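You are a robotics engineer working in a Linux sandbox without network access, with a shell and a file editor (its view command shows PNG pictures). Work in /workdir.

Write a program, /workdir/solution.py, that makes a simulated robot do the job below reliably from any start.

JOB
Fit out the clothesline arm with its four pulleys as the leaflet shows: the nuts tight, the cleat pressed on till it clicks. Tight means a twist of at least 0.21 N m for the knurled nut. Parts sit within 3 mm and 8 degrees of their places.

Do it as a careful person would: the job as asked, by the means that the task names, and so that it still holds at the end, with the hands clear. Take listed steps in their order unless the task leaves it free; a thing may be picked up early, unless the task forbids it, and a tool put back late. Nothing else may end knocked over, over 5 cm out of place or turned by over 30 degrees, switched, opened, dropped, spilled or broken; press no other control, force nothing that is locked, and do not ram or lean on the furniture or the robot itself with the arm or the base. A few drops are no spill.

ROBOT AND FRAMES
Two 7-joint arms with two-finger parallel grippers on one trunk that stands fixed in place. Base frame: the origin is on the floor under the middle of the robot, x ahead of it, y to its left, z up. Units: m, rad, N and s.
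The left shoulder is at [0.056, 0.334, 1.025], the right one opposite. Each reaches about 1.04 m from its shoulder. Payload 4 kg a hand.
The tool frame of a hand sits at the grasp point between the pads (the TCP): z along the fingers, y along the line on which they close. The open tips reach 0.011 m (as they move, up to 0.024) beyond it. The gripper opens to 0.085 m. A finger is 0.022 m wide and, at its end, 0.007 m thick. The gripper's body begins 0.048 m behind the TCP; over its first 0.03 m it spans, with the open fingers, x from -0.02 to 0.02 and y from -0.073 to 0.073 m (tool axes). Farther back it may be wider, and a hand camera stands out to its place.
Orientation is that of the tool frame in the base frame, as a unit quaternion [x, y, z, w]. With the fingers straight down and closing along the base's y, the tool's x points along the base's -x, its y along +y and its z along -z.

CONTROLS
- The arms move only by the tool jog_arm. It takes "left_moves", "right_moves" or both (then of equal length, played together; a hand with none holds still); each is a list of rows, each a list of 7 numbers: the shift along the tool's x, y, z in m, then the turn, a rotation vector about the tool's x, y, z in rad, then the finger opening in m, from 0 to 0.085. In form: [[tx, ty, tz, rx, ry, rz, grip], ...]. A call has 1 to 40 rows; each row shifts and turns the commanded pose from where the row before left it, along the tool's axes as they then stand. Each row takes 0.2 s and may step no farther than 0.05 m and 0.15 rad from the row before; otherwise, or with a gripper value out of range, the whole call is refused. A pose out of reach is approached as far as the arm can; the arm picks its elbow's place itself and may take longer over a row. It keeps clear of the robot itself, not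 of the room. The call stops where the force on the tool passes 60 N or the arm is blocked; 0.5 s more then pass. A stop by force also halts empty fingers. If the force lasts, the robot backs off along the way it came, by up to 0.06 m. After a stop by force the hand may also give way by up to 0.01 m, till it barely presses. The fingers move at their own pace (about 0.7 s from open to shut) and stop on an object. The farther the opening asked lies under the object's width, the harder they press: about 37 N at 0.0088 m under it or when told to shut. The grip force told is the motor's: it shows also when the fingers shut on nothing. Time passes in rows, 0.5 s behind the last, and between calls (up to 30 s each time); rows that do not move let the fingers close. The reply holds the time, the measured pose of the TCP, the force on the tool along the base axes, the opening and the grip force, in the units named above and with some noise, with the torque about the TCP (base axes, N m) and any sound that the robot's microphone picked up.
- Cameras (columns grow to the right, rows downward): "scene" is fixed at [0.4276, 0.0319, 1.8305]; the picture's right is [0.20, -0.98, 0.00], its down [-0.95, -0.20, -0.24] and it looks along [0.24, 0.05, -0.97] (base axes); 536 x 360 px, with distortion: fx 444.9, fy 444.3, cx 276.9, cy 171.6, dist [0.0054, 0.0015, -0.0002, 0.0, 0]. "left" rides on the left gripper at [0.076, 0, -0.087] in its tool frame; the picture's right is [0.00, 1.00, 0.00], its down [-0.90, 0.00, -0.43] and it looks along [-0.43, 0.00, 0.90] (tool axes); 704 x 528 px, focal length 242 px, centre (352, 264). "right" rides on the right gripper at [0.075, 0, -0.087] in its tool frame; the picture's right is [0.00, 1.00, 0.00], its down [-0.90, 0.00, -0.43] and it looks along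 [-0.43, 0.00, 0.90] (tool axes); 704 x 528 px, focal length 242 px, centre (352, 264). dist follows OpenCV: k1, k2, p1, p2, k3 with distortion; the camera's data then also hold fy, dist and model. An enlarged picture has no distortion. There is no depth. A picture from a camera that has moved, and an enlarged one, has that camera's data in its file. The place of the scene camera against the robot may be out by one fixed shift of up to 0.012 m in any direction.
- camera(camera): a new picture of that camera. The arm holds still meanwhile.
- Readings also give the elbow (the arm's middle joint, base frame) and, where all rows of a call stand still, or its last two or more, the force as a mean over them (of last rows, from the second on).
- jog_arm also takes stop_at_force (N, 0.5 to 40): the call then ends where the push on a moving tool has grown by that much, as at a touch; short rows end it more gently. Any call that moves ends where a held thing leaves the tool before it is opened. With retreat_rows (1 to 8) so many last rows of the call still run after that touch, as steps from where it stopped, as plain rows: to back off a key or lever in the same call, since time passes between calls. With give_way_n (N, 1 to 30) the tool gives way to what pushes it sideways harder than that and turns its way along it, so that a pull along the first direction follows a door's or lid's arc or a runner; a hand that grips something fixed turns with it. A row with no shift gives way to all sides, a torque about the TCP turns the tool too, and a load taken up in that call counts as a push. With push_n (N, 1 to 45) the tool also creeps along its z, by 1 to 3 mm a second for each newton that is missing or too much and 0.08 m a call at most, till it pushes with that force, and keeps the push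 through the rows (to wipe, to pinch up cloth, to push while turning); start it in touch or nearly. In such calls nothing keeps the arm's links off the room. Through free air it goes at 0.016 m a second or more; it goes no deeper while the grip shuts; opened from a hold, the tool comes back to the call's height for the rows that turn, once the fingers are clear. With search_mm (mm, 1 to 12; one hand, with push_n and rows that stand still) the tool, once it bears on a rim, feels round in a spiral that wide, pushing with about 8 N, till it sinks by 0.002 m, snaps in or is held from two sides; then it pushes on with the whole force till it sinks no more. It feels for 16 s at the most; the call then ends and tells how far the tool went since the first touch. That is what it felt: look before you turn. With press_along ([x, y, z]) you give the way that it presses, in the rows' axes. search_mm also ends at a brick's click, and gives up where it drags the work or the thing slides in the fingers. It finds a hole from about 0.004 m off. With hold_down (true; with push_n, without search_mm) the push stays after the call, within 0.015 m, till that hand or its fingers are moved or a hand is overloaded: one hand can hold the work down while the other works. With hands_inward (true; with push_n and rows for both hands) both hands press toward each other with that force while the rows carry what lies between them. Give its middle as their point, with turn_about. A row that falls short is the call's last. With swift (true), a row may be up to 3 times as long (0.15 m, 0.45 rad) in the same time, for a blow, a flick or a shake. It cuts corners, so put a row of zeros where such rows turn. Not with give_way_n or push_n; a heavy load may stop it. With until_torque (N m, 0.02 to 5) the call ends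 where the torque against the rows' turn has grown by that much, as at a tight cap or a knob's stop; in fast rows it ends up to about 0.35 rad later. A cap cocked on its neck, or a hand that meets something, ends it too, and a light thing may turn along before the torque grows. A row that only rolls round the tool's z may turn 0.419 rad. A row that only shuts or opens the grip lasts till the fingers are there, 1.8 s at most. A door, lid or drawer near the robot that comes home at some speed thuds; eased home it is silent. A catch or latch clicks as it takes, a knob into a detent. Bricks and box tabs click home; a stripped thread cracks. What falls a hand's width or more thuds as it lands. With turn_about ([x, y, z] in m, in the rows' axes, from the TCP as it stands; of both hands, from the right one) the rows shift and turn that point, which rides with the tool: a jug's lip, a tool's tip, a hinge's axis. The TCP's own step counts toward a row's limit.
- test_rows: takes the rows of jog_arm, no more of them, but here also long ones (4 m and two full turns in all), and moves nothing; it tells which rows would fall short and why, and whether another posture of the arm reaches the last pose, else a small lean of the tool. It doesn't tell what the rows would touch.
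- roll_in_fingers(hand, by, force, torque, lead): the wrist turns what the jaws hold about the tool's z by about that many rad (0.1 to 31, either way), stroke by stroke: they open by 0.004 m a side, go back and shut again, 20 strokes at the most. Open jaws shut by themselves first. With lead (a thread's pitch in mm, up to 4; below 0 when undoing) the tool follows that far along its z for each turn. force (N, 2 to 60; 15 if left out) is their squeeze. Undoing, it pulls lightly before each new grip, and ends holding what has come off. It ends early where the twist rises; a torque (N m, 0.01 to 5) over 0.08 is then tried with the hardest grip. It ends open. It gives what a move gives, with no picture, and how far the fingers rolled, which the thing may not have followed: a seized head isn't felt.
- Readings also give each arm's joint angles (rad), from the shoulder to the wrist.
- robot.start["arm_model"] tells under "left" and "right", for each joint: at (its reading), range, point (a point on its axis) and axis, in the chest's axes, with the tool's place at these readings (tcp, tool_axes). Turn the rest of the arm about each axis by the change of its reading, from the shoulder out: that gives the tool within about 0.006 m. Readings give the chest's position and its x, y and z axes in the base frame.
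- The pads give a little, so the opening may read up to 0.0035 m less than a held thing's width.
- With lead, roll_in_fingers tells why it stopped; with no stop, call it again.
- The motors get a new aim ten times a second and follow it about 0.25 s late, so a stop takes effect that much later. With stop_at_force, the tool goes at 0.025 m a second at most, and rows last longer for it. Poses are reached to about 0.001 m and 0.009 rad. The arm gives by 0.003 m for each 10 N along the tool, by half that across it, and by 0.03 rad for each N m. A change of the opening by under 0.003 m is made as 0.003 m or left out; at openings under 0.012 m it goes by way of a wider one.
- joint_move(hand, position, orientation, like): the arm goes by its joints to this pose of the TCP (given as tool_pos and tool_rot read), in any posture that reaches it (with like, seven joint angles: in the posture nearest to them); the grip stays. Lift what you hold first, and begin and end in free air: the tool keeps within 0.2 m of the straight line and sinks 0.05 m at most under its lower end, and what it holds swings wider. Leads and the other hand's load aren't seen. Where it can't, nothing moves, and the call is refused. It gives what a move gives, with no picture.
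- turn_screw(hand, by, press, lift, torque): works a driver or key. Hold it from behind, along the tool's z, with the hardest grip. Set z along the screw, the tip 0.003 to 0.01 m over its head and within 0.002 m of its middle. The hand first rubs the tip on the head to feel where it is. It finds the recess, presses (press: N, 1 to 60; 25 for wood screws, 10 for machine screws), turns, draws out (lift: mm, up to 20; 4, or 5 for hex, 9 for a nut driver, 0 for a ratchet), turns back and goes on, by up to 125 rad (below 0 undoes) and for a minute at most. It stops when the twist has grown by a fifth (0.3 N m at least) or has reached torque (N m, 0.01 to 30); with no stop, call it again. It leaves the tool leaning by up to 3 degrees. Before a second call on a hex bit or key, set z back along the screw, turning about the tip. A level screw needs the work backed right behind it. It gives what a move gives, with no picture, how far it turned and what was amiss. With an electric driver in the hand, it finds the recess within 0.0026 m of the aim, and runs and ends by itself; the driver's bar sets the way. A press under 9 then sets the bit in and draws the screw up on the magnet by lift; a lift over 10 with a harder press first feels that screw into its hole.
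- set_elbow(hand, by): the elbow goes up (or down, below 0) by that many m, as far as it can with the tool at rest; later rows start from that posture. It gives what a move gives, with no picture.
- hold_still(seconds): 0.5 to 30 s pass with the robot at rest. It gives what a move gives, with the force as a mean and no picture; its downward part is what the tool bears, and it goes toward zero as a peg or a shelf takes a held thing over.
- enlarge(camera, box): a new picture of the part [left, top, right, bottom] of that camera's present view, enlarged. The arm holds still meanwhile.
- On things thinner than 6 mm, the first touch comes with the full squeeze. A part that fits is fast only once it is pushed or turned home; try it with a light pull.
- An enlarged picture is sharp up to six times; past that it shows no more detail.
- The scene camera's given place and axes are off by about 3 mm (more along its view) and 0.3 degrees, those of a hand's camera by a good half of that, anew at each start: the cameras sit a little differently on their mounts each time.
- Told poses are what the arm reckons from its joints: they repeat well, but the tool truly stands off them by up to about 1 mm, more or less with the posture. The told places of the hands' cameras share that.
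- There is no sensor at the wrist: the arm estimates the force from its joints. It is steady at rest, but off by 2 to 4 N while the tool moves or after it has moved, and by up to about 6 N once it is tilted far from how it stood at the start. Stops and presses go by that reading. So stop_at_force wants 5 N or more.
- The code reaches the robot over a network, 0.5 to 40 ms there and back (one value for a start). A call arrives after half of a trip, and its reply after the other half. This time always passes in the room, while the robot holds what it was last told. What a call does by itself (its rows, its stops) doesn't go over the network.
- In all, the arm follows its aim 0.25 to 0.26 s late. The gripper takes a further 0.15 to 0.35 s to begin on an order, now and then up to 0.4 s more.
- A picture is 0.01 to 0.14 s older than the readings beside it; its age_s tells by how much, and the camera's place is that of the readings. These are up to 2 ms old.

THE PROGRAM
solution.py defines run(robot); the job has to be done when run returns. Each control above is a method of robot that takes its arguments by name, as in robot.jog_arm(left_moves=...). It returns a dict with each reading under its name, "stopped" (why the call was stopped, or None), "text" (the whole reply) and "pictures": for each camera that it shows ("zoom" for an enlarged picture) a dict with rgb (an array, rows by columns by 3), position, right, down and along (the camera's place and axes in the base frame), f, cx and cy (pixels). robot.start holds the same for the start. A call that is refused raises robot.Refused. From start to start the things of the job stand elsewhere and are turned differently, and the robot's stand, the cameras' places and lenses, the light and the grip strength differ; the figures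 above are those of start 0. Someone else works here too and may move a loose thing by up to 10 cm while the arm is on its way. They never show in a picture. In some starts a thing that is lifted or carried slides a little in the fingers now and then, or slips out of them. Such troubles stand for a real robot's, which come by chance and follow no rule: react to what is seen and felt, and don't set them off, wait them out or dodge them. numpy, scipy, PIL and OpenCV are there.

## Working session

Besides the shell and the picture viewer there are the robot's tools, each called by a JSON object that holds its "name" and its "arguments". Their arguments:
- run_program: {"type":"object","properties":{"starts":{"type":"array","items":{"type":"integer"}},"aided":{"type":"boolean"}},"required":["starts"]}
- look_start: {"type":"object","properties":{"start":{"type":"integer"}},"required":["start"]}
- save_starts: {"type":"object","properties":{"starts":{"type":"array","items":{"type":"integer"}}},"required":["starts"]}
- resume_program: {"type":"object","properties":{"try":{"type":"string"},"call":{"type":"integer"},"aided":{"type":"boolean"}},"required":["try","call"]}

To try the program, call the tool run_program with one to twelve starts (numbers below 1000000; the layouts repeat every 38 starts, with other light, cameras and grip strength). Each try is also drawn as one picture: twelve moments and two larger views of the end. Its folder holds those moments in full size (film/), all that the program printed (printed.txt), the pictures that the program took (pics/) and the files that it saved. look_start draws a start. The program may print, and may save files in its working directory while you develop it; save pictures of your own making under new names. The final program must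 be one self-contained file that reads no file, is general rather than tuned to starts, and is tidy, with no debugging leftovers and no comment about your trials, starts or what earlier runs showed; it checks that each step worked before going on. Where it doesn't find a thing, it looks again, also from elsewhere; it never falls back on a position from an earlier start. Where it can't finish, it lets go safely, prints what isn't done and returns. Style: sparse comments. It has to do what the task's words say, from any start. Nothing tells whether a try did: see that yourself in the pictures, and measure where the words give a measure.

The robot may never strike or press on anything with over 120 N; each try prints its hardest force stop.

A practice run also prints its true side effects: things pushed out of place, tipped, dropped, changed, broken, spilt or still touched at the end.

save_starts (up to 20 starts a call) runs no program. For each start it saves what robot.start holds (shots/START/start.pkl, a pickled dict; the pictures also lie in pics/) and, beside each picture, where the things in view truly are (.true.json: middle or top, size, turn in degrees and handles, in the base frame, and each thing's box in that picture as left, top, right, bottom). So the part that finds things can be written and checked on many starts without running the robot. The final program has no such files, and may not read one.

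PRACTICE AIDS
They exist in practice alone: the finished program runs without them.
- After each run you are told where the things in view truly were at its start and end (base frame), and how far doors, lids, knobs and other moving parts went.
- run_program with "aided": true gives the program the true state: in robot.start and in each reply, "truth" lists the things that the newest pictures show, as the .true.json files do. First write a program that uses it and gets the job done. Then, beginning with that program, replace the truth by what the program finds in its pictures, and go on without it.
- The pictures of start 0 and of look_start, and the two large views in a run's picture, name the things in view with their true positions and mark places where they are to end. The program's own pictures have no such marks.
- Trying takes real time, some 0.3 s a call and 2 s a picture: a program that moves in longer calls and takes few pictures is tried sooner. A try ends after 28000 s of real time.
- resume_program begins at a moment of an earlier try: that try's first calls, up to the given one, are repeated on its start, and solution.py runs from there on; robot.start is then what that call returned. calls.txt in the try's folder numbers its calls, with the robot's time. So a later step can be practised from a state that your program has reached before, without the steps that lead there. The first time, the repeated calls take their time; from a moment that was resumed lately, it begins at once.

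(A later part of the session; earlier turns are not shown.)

{"name": "run_program", "arguments": {"starts": [0,3,15,1,6,9,10,14]}}

```text
start 0: the program ran to its end; ended at 222 s after 169 calls; force stops 0; side effects: none; picture: runs/018_start0/film.png
truly, at the start (base frame, m): clothesline arm middle [0.703, 0.079, 0.77], turned -93.0 degrees; pulley bush middle [0.613, 0.486, 0.753], turned -86.0 degrees; line pulley middle [0.771, 0.467, 0.751], turned -86.0 degrees; line guard middle [0.731, -0.159, 0.758], turned -85.0 degrees; pulley bush middle [0.617, 0.432, 0.753], turned -86.0 degrees; line pulley middle [0.778, 0.367, 0.751], turned -86.0 degrees; line guard middle [0.735, -0.213, 0.758], turned -85.0 degrees; pulley bush middle [0.621, 0.378, 0.753], turned -86.0 degrees; line pulley middle [0.685, 0.46, 0.751], turned -86.0 degrees; line guard middle [0.739, -0.267, 0.758], turned -85.0 degrees; pulley bush middle [0.625, 0.324, 0.753], turned -86.0 degrees; line pulley middle [0.692, 0.361, 0.751], turned -86.0 degrees; line guard middle [0.744, -0.32, 0.758], turned -85.0 degrees; knurled nut middle [0.648, -0.166, 0.752], turned -85.0 degrees; knurled nut middle [0.652, -0.219, 0.752], turned -85.0 degrees; knurled nut middle [0.657, -0.273, 0.752], turned -85.0 degrees
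truly, at the end (base frame, m): clothesline arm middle [0.672, 0.079, 0.77], turned -90.0 degrees; pulley bush middle [0.673, -0.032, 0.768], turned 139.0 degrees; line pulley middle [0.771, 0.467, 0.751], turned -86.0 degrees; line guard middle [0.731, -0.159, 0.758], turned -85.0 degrees; pulley bush middle [0.672, 0.128, 0.768], turned -115.0 degrees; line pulley middle [0.778, 0.367, 0.751], turned -86.0 degrees; line guard middle [0.735, -0.213, 0.758], turned -85.0 degrees; pulley bush middle [0.672, 0.207, 0.768], turned -101.0 degrees; line pulley middle [0.685, 0.46, 0.751], turned -86.0 degrees; line guard middle [0.739, -0.267, 0.758], turned -85.0 degrees; pulley bush middle [0.672, 0.048, 0.768], turned -23.0 degrees; line pulley middle [0.672, 0.207, 0.768], turned -100.0 degrees; line guard middle [0.744, -0.32, 0.758], turned -85.0 degrees; knurled nut middle [0.648, -0.166, 0.752], turned -85.0 degrees; knurled nut middle [0.652, -0.219, 0.752], turned -85.0 degrees; knurled nut middle [0.657, -0.273, 0.752], turned -85.0 degrees
Stopped: the pulley does not go home. Not fitted: pulley 1, pulley 2, pulley 3, pulley 4, guard 1, guard 2, guard 3, guard 4, nut 1, nut 2, nut 3, nut 4, cleat 5.

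start 3: the program ran to its end; ended at 544 s after 376 calls; force stops 0; side effects: none; picture: runs/018_start3/film.png
truly, at the start (base frame, m): clothesline arm middle [0.755, 0.056, 0.77], turned -90.0 degrees; pulley bush middle [0.617, 0.456, 0.753], turned -86.0 degrees; line pulley middle [0.775, 0.435, 0.751], turned -86.0 degrees; line guard middle [0.779, -0.207, 0.758], turned -95.0 degrees; pulley bush middle [0.621, 0.402, 0.753], turned -86.0 degrees; line pulley middle [0.782, 0.335, 0.751], turned -86.0 degrees; line guard middle [0.774, -0.261, 0.758], turned -95.0 degrees; pulley bush middle [0.625, 0.348, 0.753], turned -86.0 degrees; line pulley middle [0.689, 0.43, 0.751], turned -86.0 degrees; line guard middle [0.769, -0.315, 0.758], turned -95.0 degrees; pulley bush middle [0.628, 0.294, 0.753], turned -86.0 degrees; line pulley middle [0.696, 0.33, 0.751], turned -86.0 degrees; line guard middle [0.765, -0.369, 0.758], turned -95.0 degrees; knurled nut middle [0.696, -0.2, 0.752], turned -95.0 degrees; knurled nut middle [0.691, -0.254, 0.752], turned -95.0 degrees; knurled nut middle [0.687, -0.308, 0.752], turned -95.0 degrees
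truly, at the end (base frame, m): clothesline arm middle [0.664, 0.058, 0.77], turned -75.0 degrees; pulley bush middle [0.692, -0.05, 0.767], turned 141.0 degrees; line pulley middle [0.693, -0.05, 0.767], turned -128.0 degrees; line guard middle [0.673, 0.026, 0.765], turned -75.0 degrees; pulley bush middle [0.631, 0.181, 0.768], turned -104.0 degrees; line pulley middle [0.673, 0.026, 0.767], turned -112.0 degrees; line guard middle [0.652, 0.103, 0.765], turned -75.0 degrees; pulley bush middle [0.652, 0.104, 0.767], turned -108.0 degrees; line pulley middle [0.652, 0.104, 0.767], turned -115.0 degrees; line guard middle [0.631, 0.181, 0.765], turned -76.0 degrees; pulley bush middle [0.673, 0.026, 0.767], turned -28.0 degrees; line pulley middle [0.631, 0.181, 0.767], turned -101.0 degrees; line guard middle [0.765, -0.369, 0.758], turned -95.0 degrees; knurled nut middle [0.696, -0.2, 0.752], turned -95.0 degrees; knurled nut middle [0.691, -0.254, 0.752], turned -95.0 degrees; knurled nut middle [0.687, -0.308, 0.752], turned -95.0 degrees
the pulley did not stay on its post; trying again
Stopped: the guard does not go home. Not fitted: guard 3, guard 4, nut 1, nut 2, nut 3, nut 4, cleat 5.

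start 15: the program ran to its end; ended at 263 s after 176 calls; force stops 0; side effects: none; picture: runs/018_start15/film.png
truly, at the start (base frame, m): clothesline arm middle [0.745, -0.056, 0.77], turned -89.0 degrees; pulley bush middle [0.588, 0.377, 0.753], turned -100.0 degrees; line pulley middle [0.736, 0.319, 0.751], turned -100.0 degrees; line guard middle [0.758, -0.294, 0.758], turned -83.0 degrees; pulley bush middle [0.578, 0.324, 0.753], turned -100.0 degrees; line pulley middle [0.718, 0.22, 0.751], turned -100.0 degrees; line guard middle [0.764, -0.347, 0.758], turned -83.0 degrees; pulley bush middle [0.568, 0.271, 0.753], turned -100.0 degrees; line pulley middle [0.651, 0.334, 0.751], turned -100.0 degrees; line guard middle [0.77, -0.401, 0.758], turned -83.0 degrees; pulley bush middle [0.559, 0.218, 0.753], turned -100.0 degrees; line pulley middle [0.633, 0.236, 0.751], turned -100.0 degrees; line guard middle [0.777, -0.454, 0.758], turned -83.0 degrees; knurled nut middle [0.676, -0.303, 0.752], turned -83.0 degrees; knurled nut middle [0.682, -0.357, 0.752], turned -83.0 degrees; knurled nut middle [0.688, -0.41, 0.752], turned -83.0 degrees
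truly, at the end (base frame, m): clothesline arm middle [0.673, -0.069, 0.77], turned -77.0 degrees; pulley bush middle [0.699, -0.178, 0.768], turned 127.0 degrees; line pulley middle [0.736, 0.319, 0.751], turned -100.0 degrees; line guard middle [0.758, -0.294, 0.758], turned -83.0 degrees; pulley bush middle [0.644, 0.055, 0.768], turned -125.0 degrees; line pulley middle [0.718, 0.22, 0.751], turned -100.0 degrees; line guard middle [0.764, -0.347, 0.758], turned -83.0 degrees; pulley bush middle [0.662, -0.022, 0.768], turned -125.0 degrees; line pulley middle [0.651, 0.334, 0.751], turned -100.0 degrees; line guard middle [0.77, -0.401, 0.758], turned -83.0 degrees; pulley bush middle [0.68, -0.101, 0.768], turned -129.0 degrees; line pulley middle [0.644, 0.055, 0.767], turned -116.0 degrees; line guard middle [0.777, -0.454, 0.758], turned -83.0 degrees; knurled nut middle [0.676, -0.303, 0.752], turned -83.0 degrees; knurled nut middle [0.682, -0.357, 0.752], turned -83.0 degrees; knurled nut middle [0.688, -0.41, 0.752], turned -83.0 degrees
the bush was not gripped; trying again
Stopped: the pulley does not go home. Not fitted: pulley 1, pulley 2, pulley 3, pulley 4, guard 1, guard 2, guard 3, guard 4, nut 1, nut 2, nut 3, nut 4, cleat 5.

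start 1: the program ran to its end; ended at 253 s after 183 calls; force stops 0; side effects: none; picture: runs/018_start1/film.png
truly, at the start (base frame, m): clothesline arm middle [0.695, 0.134, 0.77], turned -99.0 degrees; pulley bush middle [0.513, 0.585, 0.753], turned -87.0 degrees; line pulley middle [0.671, 0.563, 0.751], turned -87.0 degrees; line guard middle [0.709, -0.102, 0.758], turned -90.0 degrees; pulley bush middle [0.516, 0.532, 0.753], turned -87.0 degrees; line pulley middle [0.676, 0.463, 0.751], turned -87.0 degrees; line guard middle [0.71, -0.156, 0.758], turned -90.0 degrees; pulley bush middle [0.519, 0.478, 0.753], turned -87.0 degrees; line pulley middle [0.585, 0.558, 0.751], turned -87.0 degrees; line guard middle [0.71, -0.21, 0.758], turned -90.0 degrees; pulley bush middle [0.522, 0.424, 0.753], turned -87.0 degrees; line pulley middle [0.59, 0.458, 0.751], turned -87.0 degrees; line guard middle [0.711, -0.264, 0.758], turned -90.0 degrees; knurled nut middle [0.626, -0.103, 0.752], turned -90.0 degrees; knurled nut middle [0.627, -0.157, 0.752], turned -90.0 degrees; knurled nut middle [0.627, -0.211, 0.752], turned -90.0 degrees
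truly, at the end (base frame, m): clothesline arm middle [0.683, 0.138, 0.77], turned -97.0 degrees; pulley bush middle [0.68, 0.106, 0.768], turned 174.0 degrees; line pulley middle [0.671, 0.563, 0.751], turned -87.0 degrees; line guard middle [0.709, -0.102, 0.758], turned -90.0 degrees; pulley bush middle [0.69, 0.186, 0.768], turned -122.0 degrees; line pulley middle [0.676, 0.463, 0.751], turned -87.0 degrees; line guard middle [0.71, -0.156, 0.758], turned -90.0 degrees; pulley bush middle [0.7, 0.265, 0.768], turned -110.0 degrees; line pulley middle [0.701, 0.265, 0.768], turned -114.0 degrees; line guard middle [0.71, -0.21, 0.758], turned -90.0 degrees; pulley bush middle [0.67, 0.027, 0.768], turned 176.0 degrees; line pulley middle [0.691, 0.185, 0.767], turned -114.0 degrees; line guard middle [0.711, -0.264, 0.758], turned -90.0 degrees; knurled nut middle [0.626, -0.103, 0.752], turned -90.0 degrees; knurled nut middle [0.627, -0.157, 0.752], turned -90.0 degrees; knurled nut middle [0.627, -0.211, 0.752], turned -90.0 degrees
Stopped: the pulley does not go home. Not fitted: pulley 2, pulley 3, pulley 4, guard 1, guard 2, guard 3, guard 4, nut 1, nut 2, nut 3, nut 4, cleat 5.

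start 6: the program ran to its end; ended at 208 s after 155 calls; force stops 0; side effects: none; picture: runs/018_start6/film.png
truly, at the start (base frame, m): clothesline arm middle [0.651, 0.085, 0.77], turned -74.0 degrees; pulley bush middle [0.522, 0.496, 0.753], turned -90.0 degrees; line pulley middle [0.678, 0.466, 0.751], turned -90.0 degrees; line guard middle [0.647, -0.157, 0.758], turned -90.0 degrees; pulley bush middle [0.522, 0.442, 0.753], turned -90.0 degrees; line pulley middle [0.679, 0.366, 0.751], turned -90.0 degrees; line guard middle [0.647, -0.211, 0.758], turned -90.0 degrees; pulley bush middle [0.523, 0.388, 0.753], turned -90.0 degrees; line pulley middle [0.592, 0.465, 0.751], turned -90.0 degrees; line guard middle [0.647, -0.265, 0.758], turned -90.0 degrees; pulley bush middle [0.523, 0.334, 0.753], turned -90.0 degrees; line pulley middle [0.593, 0.365, 0.751], turned -90.0 degrees; line guard middle [0.647, -0.319, 0.758], turned -90.0 degrees; knurled nut middle [0.564, -0.157, 0.752], turned -90.0 degrees; knurled nut middle [0.564, -0.211, 0.752], turned -90.0 degrees; knurled nut middle [0.564, -0.265, 0.752], turned -90.0 degrees
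truly, at the end (base frame, m): clothesline arm middle [0.637, 0.073, 0.77], turned -72.0 degrees; pulley bush middle [0.647, 0.042, 0.768], turned 175.0 degrees; line pulley middle [0.678, 0.466, 0.751], turned -90.0 degrees; line guard middle [0.647, -0.157, 0.758], turned -90.0 degrees; pulley bush middle [0.599, 0.195, 0.768], turned -121.0 degrees; line pulley middle [0.679, 0.366, 0.751], turned -90.0 degrees; line guard middle [0.647, -0.211, 0.758], turned -90.0 degrees; pulley bush middle [0.622, 0.12, 0.768], turned -117.0 degrees; line pulley middle [0.592, 0.465, 0.751], turned -90.0 degrees; line guard middle [0.647, -0.265, 0.758], turned -90.0 degrees; pulley bush middle [0.671, -0.034, 0.768], turned 170.0 degrees; line pulley middle [0.599, 0.195, 0.768], turned -111.0 degrees; line guard middle [0.647, -0.319, 0.758], turned -90.0 degrees; knurled nut middle [0.564, -0.157, 0.752], turned -90.0 degrees; knurled nut middle [0.564, -0.211, 0.752], turned -90.0 degrees; knurled nut middle [0.564, -0.265, 0.752], turned -90.0 degrees
Stopped: the pulley does not go home. Not fitted: pulley 1, pulley 2, pulley 3, pulley 4, guard 1, guard 2, guard 3, guard 4, nut 1, nut 2, nut 3, nut 4, cleat 5.

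start 9: the program ran to its end; ended at 238 s after 167 calls; force stops 0; side effects: none; picture: runs/018_start9/film.png
truly, at the start (base frame, m): clothesline arm middle [0.739, 0.099, 0.77], turned -77.0 degrees; pulley bush middle [0.597, 0.506, 0.753], turned -92.0 degrees; line pulley middle [0.752, 0.47, 0.751], turned -92.0 degrees; line guard middle [0.75, -0.159, 0.758], turned -90.0 degrees; pulley bush middle [0.596, 0.452, 0.753], turned -92.0 degrees; line pulley middle [0.749, 0.37, 0.751], turned -92.0 degrees; line guard middle [0.75, -0.213, 0.758], turned -90.0 degrees; pulley bush middle [0.594, 0.399, 0.753], turned -92.0 degrees; line pulley middle [0.666, 0.473, 0.751], turned -92.0 degrees; line guard middle [0.75, -0.267, 0.758], turned -90.0 degrees; pulley bush middle [0.592, 0.345, 0.753], turned -92.0 degrees; line pulley middle [0.663, 0.373, 0.751], turned -92.0 degrees; line guard middle [0.75, -0.321, 0.758], turned -90.0 degrees; knurled nut middle [0.667, -0.159, 0.752], turned -90.0 degrees; knurled nut middle [0.667, -0.213, 0.752], turned -90.0 degrees; knurled nut middle [0.667, -0.267, 0.752], turned -90.0 degrees
truly, at the end (base frame, m): clothesline arm middle [0.623, 0.06, 0.77], turned -59.0 degrees; pulley bush middle [0.64, 0.033, 0.768], turned 144.0 degrees; line pulley middle [0.752, 0.47, 0.751], turned -92.0 degrees; line guard middle [0.75, -0.159, 0.758], turned -90.0 degrees; pulley bush middle [0.557, 0.169, 0.768], turned -119.0 degrees; line pulley middle [0.749, 0.37, 0.751], turned -92.0 degrees; line guard middle [0.75, -0.213, 0.758], turned -90.0 degrees; pulley bush middle [0.599, 0.101, 0.768], turned -123.0 degrees; line pulley middle [0.666, 0.473, 0.751], turned -92.0 degrees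; line guard middle [0.75, -0.267, 0.758], turned -90.0 degrees; pulley bush middle [0.681, -0.037, 0.768], turned 177.0 degrees; line pulley middle [0.558, 0.169, 0.767], turned -115.0 degrees; line guard middle [0.75, -0.321, 0.758], turned -90.0 degrees; knurled nut middle [0.667, -0.159, 0.752], turned -90.0 degrees; knurled nut middle [0.667, -0.213, 0.752], turned -90.0 degrees; knurled nut middle [0.667, -0.267, 0.752], turned -90.0 degrees
Stopped: the pulley does not go home. Not fitted: pulley 1, pulley 2, pulley 3, pulley 4, guard 1, guard 2, guard 3, guard 4, nut 1, nut 2, nut 3, nut 4, cleat 5.

start 10: the program ran to its end; ended at 833 s after 392 calls; force stops 0; side effects: none; picture: runs/018_start10/film.png
truly, at the start (base frame, m): clothesline arm middle [0.557, 0.084, 0.77], turned -98.0 degrees; pulley bush middle [0.468, 0.503, 0.753], turned -89.0 degrees; line pulley middle [0.625, 0.476, 0.751], turned -89.0 degrees; line guard middle [0.6, -0.159, 0.758], turned -90.0 degrees; pulley bush middle [0.47, 0.449, 0.753], turned -89.0 degrees; line pulley middle [0.627, 0.376, 0.751], turned -89.0 degrees; line guard middle [0.6, -0.213, 0.758], turned -90.0 degrees; pulley bush middle [0.471, 0.395, 0.753], turned -89.0 degrees; line pulley middle [0.539, 0.474, 0.751], turned -89.0 degrees; line guard middle [0.6, -0.267, 0.758], turned -90.0 degrees; pulley bush middle [0.472, 0.341, 0.753], turned -89.0 degrees; line pulley middle [0.541, 0.374, 0.751], turned -89.0 degrees; line guard middle [0.6, -0.321, 0.758], turned -90.0 degrees; knurled nut middle [0.517, -0.159, 0.752], turned -90.0 degrees; knurled nut middle [0.517, -0.213, 0.752], turned -90.0 degrees; knurled nut middle [0.517, -0.267, 0.752], turned -90.0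 degrees
truly, at the end (base frame, m): clothesline arm middle [0.554, 0.082, 0.77], turned -98.0 degrees; pulley bush middle [0.549, 0.05, 0.767], turned 140.0 degrees; line pulley middle [0.55, 0.05, 0.767], turned -132.0 degrees; line guard middle [0.572, 0.208, 0.765], turned -98.0 degrees; pulley bush middle [0.572, 0.209, 0.767], turned -121.0 degrees; line pulley middle [0.572, 0.208, 0.767], turned -107.0 degrees; line guard middle [0.561, 0.13, 0.765], turned -98.0 degrees; pulley bush middle [0.562, 0.13, 0.767], turned -120.0 degrees; line pulley middle [0.539, -0.029, 0.767], turned -142.0 degrees; line guard middle [0.55, 0.051, 0.765], turned -98.0 degrees; pulley bush middle [0.538, -0.029, 0.767], turned -57.0 degrees; line pulley middle [0.562, 0.13, 0.767], turned -116.0 degrees; line guard middle [0.539, -0.028, 0.765], turned -98.0 degrees; knurled nut middle [0.572, 0.209, 0.788], turned -165.0 degrees; knurled nut middle [0.561, 0.13, 0.788], turned 153.0 degrees; knurled nut middle [0.55, 0.05, 0.788], turned 169.0 degrees
the bush did not stay on its post; trying again

start 14: the program ran to its end; ended at 952 s after 467 calls; force stops 1, the hardest at 62 N; side effects: none; picture: runs/018_start14/film.png
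truly, at the start (base frame, m): clothesline arm middle [0.625, 0.132, 0.77], turned -87.0 degrees; pulley bush middle [0.512, 0.56, 0.753], turned -91.0 degrees; line pulley middle [0.668, 0.526, 0.751], turned -91.0 degrees; line guard middle [0.648, -0.105, 0.758], turned -86.0 degrees; pulley bush middle [0.512, 0.506, 0.753], turned -91.0 degrees; line pulley middle [0.666, 0.426, 0.751], turned -91.0 degrees; line guard middle [0.651, -0.159, 0.758], turned -86.0 degrees; pulley bush middle [0.511, 0.452, 0.753], turned -91.0 degrees; line pulley middle [0.582, 0.527, 0.751], turned -91.0 degrees; line guard middle [0.654, -0.213, 0.758], turned -86.0 degrees; pulley bush middle [0.51, 0.398, 0.753], turned -91.0 degrees; line pulley middle [0.58, 0.427, 0.751], turned -91.0 degrees; line guard middle [0.658, -0.267, 0.758], turned -86.0 degrees; knurled nut middle [0.565, -0.11, 0.752], turned -86.0 degrees; knurled nut middle [0.568, -0.164, 0.752], turned -86.0 degrees; knurled nut middle [0.572, -0.218, 0.752], turned -86.0 degrees
truly, at the end (base frame, m): clothesline arm middle [0.626, 0.134, 0.77], turned -87.0 degrees; pulley bush middle [0.628, 0.103, 0.767], turned 169.0 degrees; line pulley middle [0.633, 0.023, 0.767], turned -137.0 degrees; line guard middle [0.62, 0.262, 0.765], turned -87.0 degrees; pulley bush middle [0.624, 0.182, 0.767], turned -126.0 degrees; line pulley middle [0.624, 0.181, 0.767], turned -115.0 degrees; line guard middle [0.624, 0.182, 0.765], turned -87.0 degrees; pulley bush middle [0.619, 0.262, 0.767], turned -116.0 degrees; line pulley middle [0.629, 0.102, 0.767], turned -133.0 degrees; line guard middle [0.628, 0.103, 0.765], turned -87.0 degrees; pulley bush middle [0.633, 0.023, 0.767], turned 172.0 degrees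; line pulley middle [0.62, 0.262, 0.767], turned -111.0 degrees; line guard middle [0.633, 0.022, 0.765], turned -87.0 degrees; knurled nut middle [0.619, 0.262, 0.788], turned -164.0 degrees; knurled nut middle [0.624, 0.182, 0.788], turned 173.0 degrees; knurled nut middle [0.628, 0.102, 0.788], turned 173.0 degrees
```

```bash
cd /workdir/runs && for s in 0 3 15 1 6 9 10 14; do echo == $s; grep -h -E "PRINT|TROUBLE|PUSH_HOME" 018_start$s/notes.txt | cut -c1-110 | sed -E 's/([0-9]\.[0-9]{2})[0-9]+/\1/g' | grep -v "PRINT bush" | tr '\n' '|' | sed 's/PRINT //g' | cut -c1-2600; echo; done
```

```text
== 0
above -0.46 gap 0.06 clicks 0|above 0.20 gap 0.18 clicks 0|above -0.11 gap 0.15 clicks 0|above -1.48 gap 0.13 clicks 0|pulley 0 gap 6.96 entry 27.00 [ 0.41 -0.17  6.96]|above 5.11 gap 6.96 clicks 0|PUSH_HOME [150]  pulley 0 0.00|above 3.68 gap -0.34 clicks 0|PUSH_HOME [156]  pulley 0 0.00|above 4.26 gap -0.34 clicks 0|PUSH_HOME [162]  pulley 0 0.00|above 3.93 gap -0.44 clicks 0|Stopped: the pulley does not go home. Not fitted: pulley 1, pulley 2, pulley 3, pulley 4, guard 1, guard|

== 3
above -0.29 gap 0.07 clicks 0|above -0.12 gap -0.00 clicks 0|above -0.17 gap 0.05 clicks 0|above -0.59 gap 0.23 clicks 0|pulley 0 gap 14.59 entry 27.00 [-1.07  0.23 14.59]|above 15.70 gap 14.59 clicks 0|PUSH_HOME [155]  pulley 0 0.01|above 2.47 gap -0.34 clicks 0|pulley 1 gap 0.08 entry 27.00 [ 0.27 -0.27  0.09]|above 0.07 gap 0.08 clicks 0|pulley 2 gap 13.73 entry 27.00 [ 0.59 -0.73 13.73]|above 11.49 gap 13.73 clicks 0|PUSH_HOME [193]  pulley 2 0.01|above 2.11 gap -0.74 clicks 0|pulley 3 gap 14.75 entry 27.00 [-0.41 -0.49 14.76]|above 15.02 gap 14.75 clicks 0|PUSH_HOME [215]  pulley 3 0.01|above 9.04 gap 4.77 clicks 0|PUSH_HOME [221]  pulley 3 0.00|TROUBLE mount the pulley did not stay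 on its post|the pulley did not stay on its post; trying again|above 3.03 gap 2.0 clicks 0|PUSH_HOME [244]  pulley 3 0.00|above 3.35 gap -0.24 clicks 0|guard 0 gap 8.58 entry 10.00 [-0.44 -0.85  8.58]|guard 0 gap 8.73 entry 10.00 [0.14 0.23 8.74]|guard 0 gap 8.79 entry 10.00 [0.45 0.06 8.8 ]|guard 0 gap 7.58 entry 10.00 [0.29 0.8  7.58]|guard 0 gap -1.97 entry 10.00 [-0.32  1.08 -1.97]|above -0.21 gap -1.97 clicks 0|guard 1 gap 1.60 entry 10.00 [-0.16  0.01  1.6 ]|above 3.53 gap 1.60 clicks 0|PUSH_HOME [326]  guard 1 0.00|above 4.49 gap -0.07 clicks 0|PUSH_HOME [333]  guard 1 0.00|above 2.22 gap 0.00 clicks 0|guard 2 gap 1.41 entry 10.00 [-0.19 -0.12  1.41]|above 1.78 gap 1.41 clicks 0|PUSH_HOME [356]  guard 2 0.00|above 4.64 gap 0.18 clicks 0|PUSH_HOME [363]  guard 2 0.00|above 4.68 gap -0.09 clicks 0|PUSH_HOME [369]  guard 2 0.00|above 4.79 gap -0.09 clicks 0|Stopped: the guard does not go home. Not fitted: guard 3, guard 4, nut 1, nut 2, nut 3, nut 4, cleat 5.|

== 15
above 0.16 gap 0.26 clicks 0|above -0.01 gap 0.06 clicks 0|TROUBLE take the bush was not gripped|the bush was not gripped; trying again|above 0.29 gap 0.11 clicks 0|above 3.30 gap 0.11 clicks 0|pulley 0 gap 5.77 entry 27.00 [0.64 0.4  5.77]|above 4.86 gap 5.77 clicks 0|PUSH_HOME [157]  pulley 0 0.00|above 4.29 gap -0.14 clicks 0|PUSH_HOME [163]  pulley 0 0.00|above 4.24 gap -0.34 clicks 0|PUSH_HOME [169]  pulley 0 0.00|above 3.71 gap -0.54 clicks 0|Stopped: the pulley does not go home. Not fitted: pulley 1, pulley 2, pulley 3, pulley 4, guard 1, guard|

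== 1
above 0.56 gap 0.00 clicks 0|above 1.13 gap -0.50 clicks 0|above -0.51 gap -0.23 clicks 0|above -1.14 gap -0.25 clicks 0|pulley 0 gap 3.39 entry 27.00 [ 0.53 -0.22  3.39]|above 3.11 gap 3.39 clicks 0|PUSH_HOME [136]  pulley 0 0.00|above 4.33 gap -0.44 clicks 0|PUSH_HOME [142]  pulley 0 0.00|above 2.33 gap -0.34 clicks 0|pulley 1 gap 15.16 entry 27.00 [ 0.61  0.19 15.17]|above 14.29 gap 15.16 clicks 0|PUSH_HOME [164]  pulley 1 0.01|above 4.56 gap -0.54 clicks 0|PUSH_HOME [170]  pulley 1 0.00|above 4.21 gap -0.64 clicks 0|PUSH_HOME [176]  pulley 1 0.00|above 4.08 gap -0.54 clicks 0|Stopped: the pulley does not go home. Not fitted: pulley 2, pulley 3, pulley 4, guard 1, guard 2, guard |

== 6
above 1.00 gap 0.05 clicks 0|above -0.14 gap -0.41 clicks 0|above -0.02 gap -0.13 clicks 0|above -1.46 gap -0.09 clicks 0|pulley 0 gap 12.80 entry 27.00 [ 0.49 -0.06 12.81]|above 12.64 gap 12.80 clicks 0|PUSH_HOME [136]  pulley 0 0.01|above 4.17 gap -0.34 clicks 0|PUSH_HOME [142]  pulley 0 0.00|above 3.81 gap -0.04 clicks 0|PUSH_HOME [148]  pulley 0 0.00|above 3.76 gap -0.34 clicks 0|Stopped: the pulley does not go home. Not fitted: pulley 1, pulley 2, pulley 3, pulley 4, guard 1, guard|

== 9
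above 0.28 gap 0.08 clicks 0|above 0.04 gap 0.10 clicks 0|above 0.24 gap 0.18 clicks 0|above 0.54 gap 0.36 clicks 0|pulley 0 gap 14.69 entry 27.00 [-0.12  0.01 14.69]|above 14.87 gap 14.69 clicks 0|PUSH_HOME [148]  pulley 0 0.01|above 4.08 gap 0.45 clicks 0|PUSH_HOME [154]  pulley 0 0.00|above 4.47 gap -0.04 clicks 0|PUSH_HOME [160]  pulley 0 0.00|above 4.37 gap 0.15 clicks 0|Stopped: the pulley does not go home. Not fitted: pulley 1, pulley 2, pulley 3, pulley 4, guard 1, guard|

== 10
above -1.51 gap -2.06 clicks 0|TROUBLE mount the bush did not stay on its post|the bush did not stay on its post; trying again|above 2.41 gap 2.0 clicks 0|PUSH_HOME [87]  bush 1 0.00|above 1.43 gap -0.94 clicks 0|above -0.20 gap -0.46 clicks 0|above -0.69 gap -0.95 clicks 0|pulley 0 gap 12.64 entry 27.00 [ 0.29  0.21 12.64]|above 12.05 gap 12.64 clicks 0|PUSH_HOME [141]  pulley 0 0.01|above 2.45 gap -1.04 clicks 0|pulley 1 gap 13.82 entry 27.00 [-0.09 -0.32 13.82]|above 13.94 gap 13.82 clicks 0|PUSH_HOME [163]  pulley 1 0.01|above 2.99 gap -0.94 clicks 0|pulley 2 gap 5.89 entry 27.00 [1.07 0.29 5.9 ]|above 5.43 gap 5.89 clicks 0|PUSH_HOME [185]  pulley 2 0.00|above 2.89 gap -0.84 clicks 0|pulley 3 gap 12.99 entry 27.00 [-0.39  0.51 12.99]|above 13.58 gap 12.99 clicks 0|PUSH_HOME [207]  pulley 3 0.01|above 2.89 gap -0.94 clicks 0|guard 0 gap 0.02 entry 10.00 [ 0.3  -0.46  0.02]|above 3.18 gap 0.02 clicks 0|guard 1 gap 0.28 entry 10.00 [0.1  0.27 0.29]|above 0.85 gap 0.28 clicks 0|guard 2 gap 0.36 entry 10.00 [0.46 0.23 0.36]|above 0.33 gap 0.36 clicks 0|guard 3 gap 0.25 entry 10.00 [0.06 0.23 0.25]|above 0.92 gap 0.25 clicks 0|nut 0 gap 6.32 entry 7.50 [-0.01  0.3   6.32]|above -0.71 gap 0.0 clicks 0|nut 1 gap 7.06 entry 7.50 [ 0.93 -0.5   7.07]|above 0.35 gap 0.0 clicks 0|nut 2 gap 6.68 entry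 7.50 [-0.67  0.4   6.68]|above 1.82 gap 0.0 clicks 0|nut 3 gap 6.87 entry 7.50 [-0.24 -0.1   6.88]|above 1.76 gap 0.0 clicks 0|cleat 4 gap 6.69 entry 10.00 [-0.43  0.45  6.7 ]|above 0.28 gap -3.20 clicks 1|

== 14
above -1.10 gap -0.24 clicks 0|above -1.12 gap -0.24 clicks 0|above -0.54 gap -0.37 clicks 0|above -0.75 gap -0.35 clicks 0|pulley 0 gap 12.71 entry 27.00 [-0.19  0.53 12.72]|above 12.84 gap 12.71 clicks 0|PUSH_HOME [124]  pulley 0 0.01|above 3.66 gap -0.44 clicks 0|PUSH_HOME [130]  pulley 0 0.00|above 3.06 gap -0.44 clicks 0|pulley 1 gap 12.34 entry 27.00 [ 0.43 -0.26 12.34]|above 12.13 gap 12.34 clicks 0|PUSH_HOME [165]  pulley 1 0.01|above 1.54 gap -0.54 clicks 0|pulley 2 gap 13.49 entry 27.00 [ 0.43 -0.14 13.5 ]|above 12.16 gap 13.49 clicks 0|PUSH_HOME [187]  pulley 2 0.01|above 3.60 gap -0.54 clicks 0|PUSH_HOME [193]  pulley 2 0.00|above 3.94 gap -0.34 clicks 0|PUSH_HOME [199]  pulley 2 0.00|above 1.84 gap -0.54 clicks 0|pulley 3 gap -0.61 entry 27.00 [ 0.21  0.17 -0.62]|above -0.83 gap -0.61 clicks 0|guard 0 gap -0.45 entry 10.00 [-0.07 -0.12 -0.45]|above -0.72 gap -0.45 clicks 0|guard 1 gap -0.76 entry 10.00 [ 0.4  -0.08 -0.76]|above -0.37 gap -0.76 clicks 0|guard 2 gap 1.37 entry 10.00 [ 0.71 -0.01  1.38]|above 2.32 gap 1.37 clicks 0|PUSH_HOME [270]  guard 2 0.00|above 4.25 gap 0.28 clicks 0|PUSH_HOME [277]  guard 2 0.00|above 3.28 gap -0.09 clicks 0|guard 3 gap 0.29 entry 10.00 [0.34 0.06 0.29]|above -0.30 gap 0.29 clicks 0|nut 0 gap 6.67 entry 7.50 [ 0.63 -0.33  6.68]|above -0.87 gap 0.0 clicks 0|nut 1 gap 6.65 entry 7.50 [-0.06  0.05  6.65]|above 0.90 gap 0.0 clicks 0|nut 2 gap 6.41 entry 7.50 [-0.09 -0.43  6.41]|above -0.67 gap 0.0 clicks 0|nut 3 gap 7.08 entry 7.50 [-0.47 -0.05  7.08]|above 0.14 gap 0.0 clicks 0|cleat 4 gap 7.67 entry 10.00 [ 0.37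 -0.07  7.67]|cleat 4 gap 7.66 entry 10.00 [-0.04 -0.15  7.67]|cleat 4 gap 7.51 entry 10.00 [-0.42 -0.32  7.51]|cleat 4 gap 7.35 entry 10.00 [-0.22 -0.22  7.35]|above -0.06 gap 2.35 clicks 0|PUSH_HOME [459]  cleat 4 0.00|above -0.07 gap 0.46 clicks 1|
```

```bash
cd /workdir/runs && grep -n -A45 "PUSH_HOME \[136\]" 018_start6/notes.txt | cut -c1-230; cd ../dev; python3 show.py 018_start6 2 0.7 136 142 148 154
```

```text
235:PUSH_HOME [136]  pulley 0 0.012805880789200974
236-  #137 jog_ l n1 t182.4 r323 p[598.1 194.6 833.1] w16.4 F[ 1.3 -0.2  1.1] T[ 0.17 -0.03 -0.21] q6 1.01 q7 -0.28   
237-  #138 jog_ l n2 t183.4 r324 p[597.3 194.9 816.4] w16.4 F[-0.1  0.2 -0.1] T[-0.08 -0.02 -0.13] q6 0.97 q7 -0.28   
238-  #139 jog_ l n19 t187.2 r341 p[598.  195.2 799.1] w16.4 F[-0.6 -0.8  4.9] T[0.25 0.   0.01] q6 0.93 q7 -0.29 {'stop_at_force': 36} stopped in row 17 (left hand): the force on the tool changed by as much as was asked; the  
239-  #140 jog_ l n2 t188.1 r343 p[597.7 194.3 832.2] w16.4 F[ 0.3  0.  -0.2] T[ 0.17  0.05 -0.18] q6 1.00 q7 -0.27   
240-  #141 jog_ l n5 t189.6 r345 p[539.8 210.7 843.4] w16.4 F[1.3 0.3 0.1] T[-0.04  0.14 -0.06] q6 0.48 q7 -0.40   
241-SIGHT_PART [141]  pulley 0
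242-    @142 fit pulley [598.9  194.13 775.18] yaw -72.2 tilt 0.2 s1.00 d[ 1.01 -0.77  0.18] from s0.00
243-    @142 fit pulley [598.86 194.14 775.85] yaw -72.2 tilt 0.1 s1.00 d[ 0.98 -0.76 -1.65] from s0.00
244-    @142 fit pulley [598.82 194.16 776.51] yaw -72.2 tilt 0.1 s1.00 d[ 0.94 -0.75 -3.49] from s0.00
245-    @142 fit pulley [598.79 194.17 777.17] yaw -72.2 tilt 0.0 s1.00 d[ 0.9  -0.73 -5.33] from s0.00
246-    @142 fit pulley [598.75 194.18 777.84] yaw -72.2 tilt 0.1 s1.00 d[ 0.86 -0.72 -7.16] from s0.00
247-    @142 fit pulley [598.71 194.19 778.51] yaw -72.2 tilt 0.1 s1.00 d[ 0.82 -0.71 -8.99] from s0.00
248-    @142 fit pulley [598.67 194.21 779.18] yaw -72.2 tilt 0.2 s1.00 d[  0.78  -0.7  -10.82] from s0.00
249-  -> pulley [598.67 194.21 779.18] yaw -72.2 tilt 0.2 s1.00 [-0.    0.   -1.26]
250-PRINT above 4.177482275260491 gap -0.34562646538027764 clicks 0
251-PUSH_HOME [142]  pulley 0 0.004177482275260491
252-  #143 jog_ l n1 t190.6 r346 p[540.2 210.3 843. ] w16.4 F[1.6 0.2 0.2] T[-0.05  0.25 -0.15] q6 0.49 q7 -0.40   
253-  #144 jog_ l n4 t192.0 r348 p[597.6 194.4 807.3] w16.4 F[ 1.9 -0.1  1.7] T[-0.02  0.25 -0.24] q6 0.96 q7 -0.28   
254-  #145 jog_ l n16 t195.3 r360 p[598.1 194.6 799.4] w12.5 F[0.8 0.  3.3] T[0.11 0.17 0.14] q6 0.93 q7 -0.29 {'stop_at_force': 36} stopped in row 14 (left hand): the force on the tool changed by as much as was asked; the  
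255-  #146 jog_ l n2 t196.7 r362 p[597.8 194.9 832.1] w16.0 F[0.8 0.  0.1] T[ 0.02  0.11 -0.13] q6 1.00 q7 -0.27   
256-  #147 jog_ l n4 t198.3 r364 p[539.5 210.1 842.9] w16.0 F[1.6 0.3 0.7] T[0.01 0.17 0.02] q6 0.54 q7 -0.58   
257-SIGHT_PART [147]  pulley 0
258-    @148 fit pulley [598.49 194.28 774.83] yaw -72.2 tilt 0.0 s1.00 d[ 0.61 -0.63 -0.17] from s0.00
259-    @148 fit pulley [598.46 194.29 775.49] yaw -72.2 tilt 0.0 s1.00 d[ 0.57 -0.61 -2.01] from s0.00
260-    @148 fit pulley [598.42 194.31 776.15] yaw -72.2 tilt 0.1 s1.00 d[ 0.54 -0.6  -3.85] from s0.00
261-    @148 fit pulley [598.39 194.32 776.82] yaw -72.2 tilt 0.1 s1.00 d[ 0.5  -0.58 -5.68] from s0.00
262-    @148 fit pulley [598.35 194.34 777.48] yaw -72.2 tilt 0.2 s1.00 d[ 0.46 -0.57 -7.52] from s0.00
263-    @148 fit pulley [598.32 194.35 778.15] yaw -72.2 tilt 0.3 s1.00 d[ 0.43 -0.55 -9.35] from s0.00
264-    @148 fit pulley [598.28 194.36 778.81] yaw -72.2 tilt 0.3 s1.00 d[  0.39  -0.54 -11.19] from s0.00
265-  -> pulley [598.28 194.36 778.81] yaw -72.2 tilt 0.3 s1.00 [-0.    0.01 -1.26]
266-PRINT above 3.8136108773821897 gap -0.04562646538031068 clicks 0
267-PUSH_HOME [148]  pulley 0 0.0038136108773821897
268-  #149 jog_ l n1 t199.4 r366 p[539.9 210.  842.7] w16.0 F[1.6 0.1 0.9] T[0.03 0.19 0.01] q6 0.55 q7 -0.58   
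269-  #150 jog_ l n3 t200.6 r368 p[597.4 194.8 807.1] w16.0 F[ 0.1 -0.5  1.3] T[ 0.02 -0.11  0.05] q6 0.96 q7 -0.28   
270-  #151 jog_ l n16 t203.9 r380 p[597.9 195.  799.1] w16.0 F[0.3 0.2 5.5] T[0.11 0.19 0.  ] q6 0.94 q7 -0.29 {'stop_at_force': 36} stopped in row 14 (left hand): the force on the tool changed by as much as was asked; the  
271-  #152 jog_ l n2 t205.0 r383 p[597.  194.9 832.1] w16.0 F[ 0.  -0.7  0.2] T[ 0.26 -0.25 -0.09] q6 1.00 q7 -0.27   
272-  #153 jog_ l n5 t206.5 r384 p[539.  209.4 841.7] w16.0 F[1.5 1.4 1.2] T[0.13 0.17 0.02] q6 0.46 q7 -0.42   
273-SIGHT_PART [153]  pulley 0
274-    @154 fit pulley [598.87 193.92 774.81] yaw -72.2 tilt 0.2 s1.00 d[ 0.99 -0.98 -0.19] from s0.00
275-    @154 fit pulley [598.83 193.93 775.47] yaw -72.2 tilt 0.2 s1.00 d[ 0.94 -0.97 -2.03] from s0.00
276-    @154 fit pulley [598.79 193.94 776.12] yaw -72.2 tilt 0.1 s1.00 d[ 0.9  -0.96 -3.88] from s0.00
277-    @154 fit pulley [598.74 193.95 776.78] yaw -72.2 tilt 0.1 s1.00 d[ 0.86 -0.95 -5.72] from s0.00
278-    @154 fit pulley [598.7  193.97 777.44] yaw -72.2 tilt 0.1 s1.00 d[ 0.81 -0.94 -7.56] from s0.00
279-    @154 fit pulley [598.66 193.98 778.1 ] yaw -72.2 tilt 0.2 s1.00 d[ 0.77 -0.92 -9.4 ] from s0.00
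280-    @154 fit pulley [598.61 193.99 778.76] yaw -72.2 tilt 0.3 s1.00 d[  0.72  -0.91 -11.24] from s0.00
```

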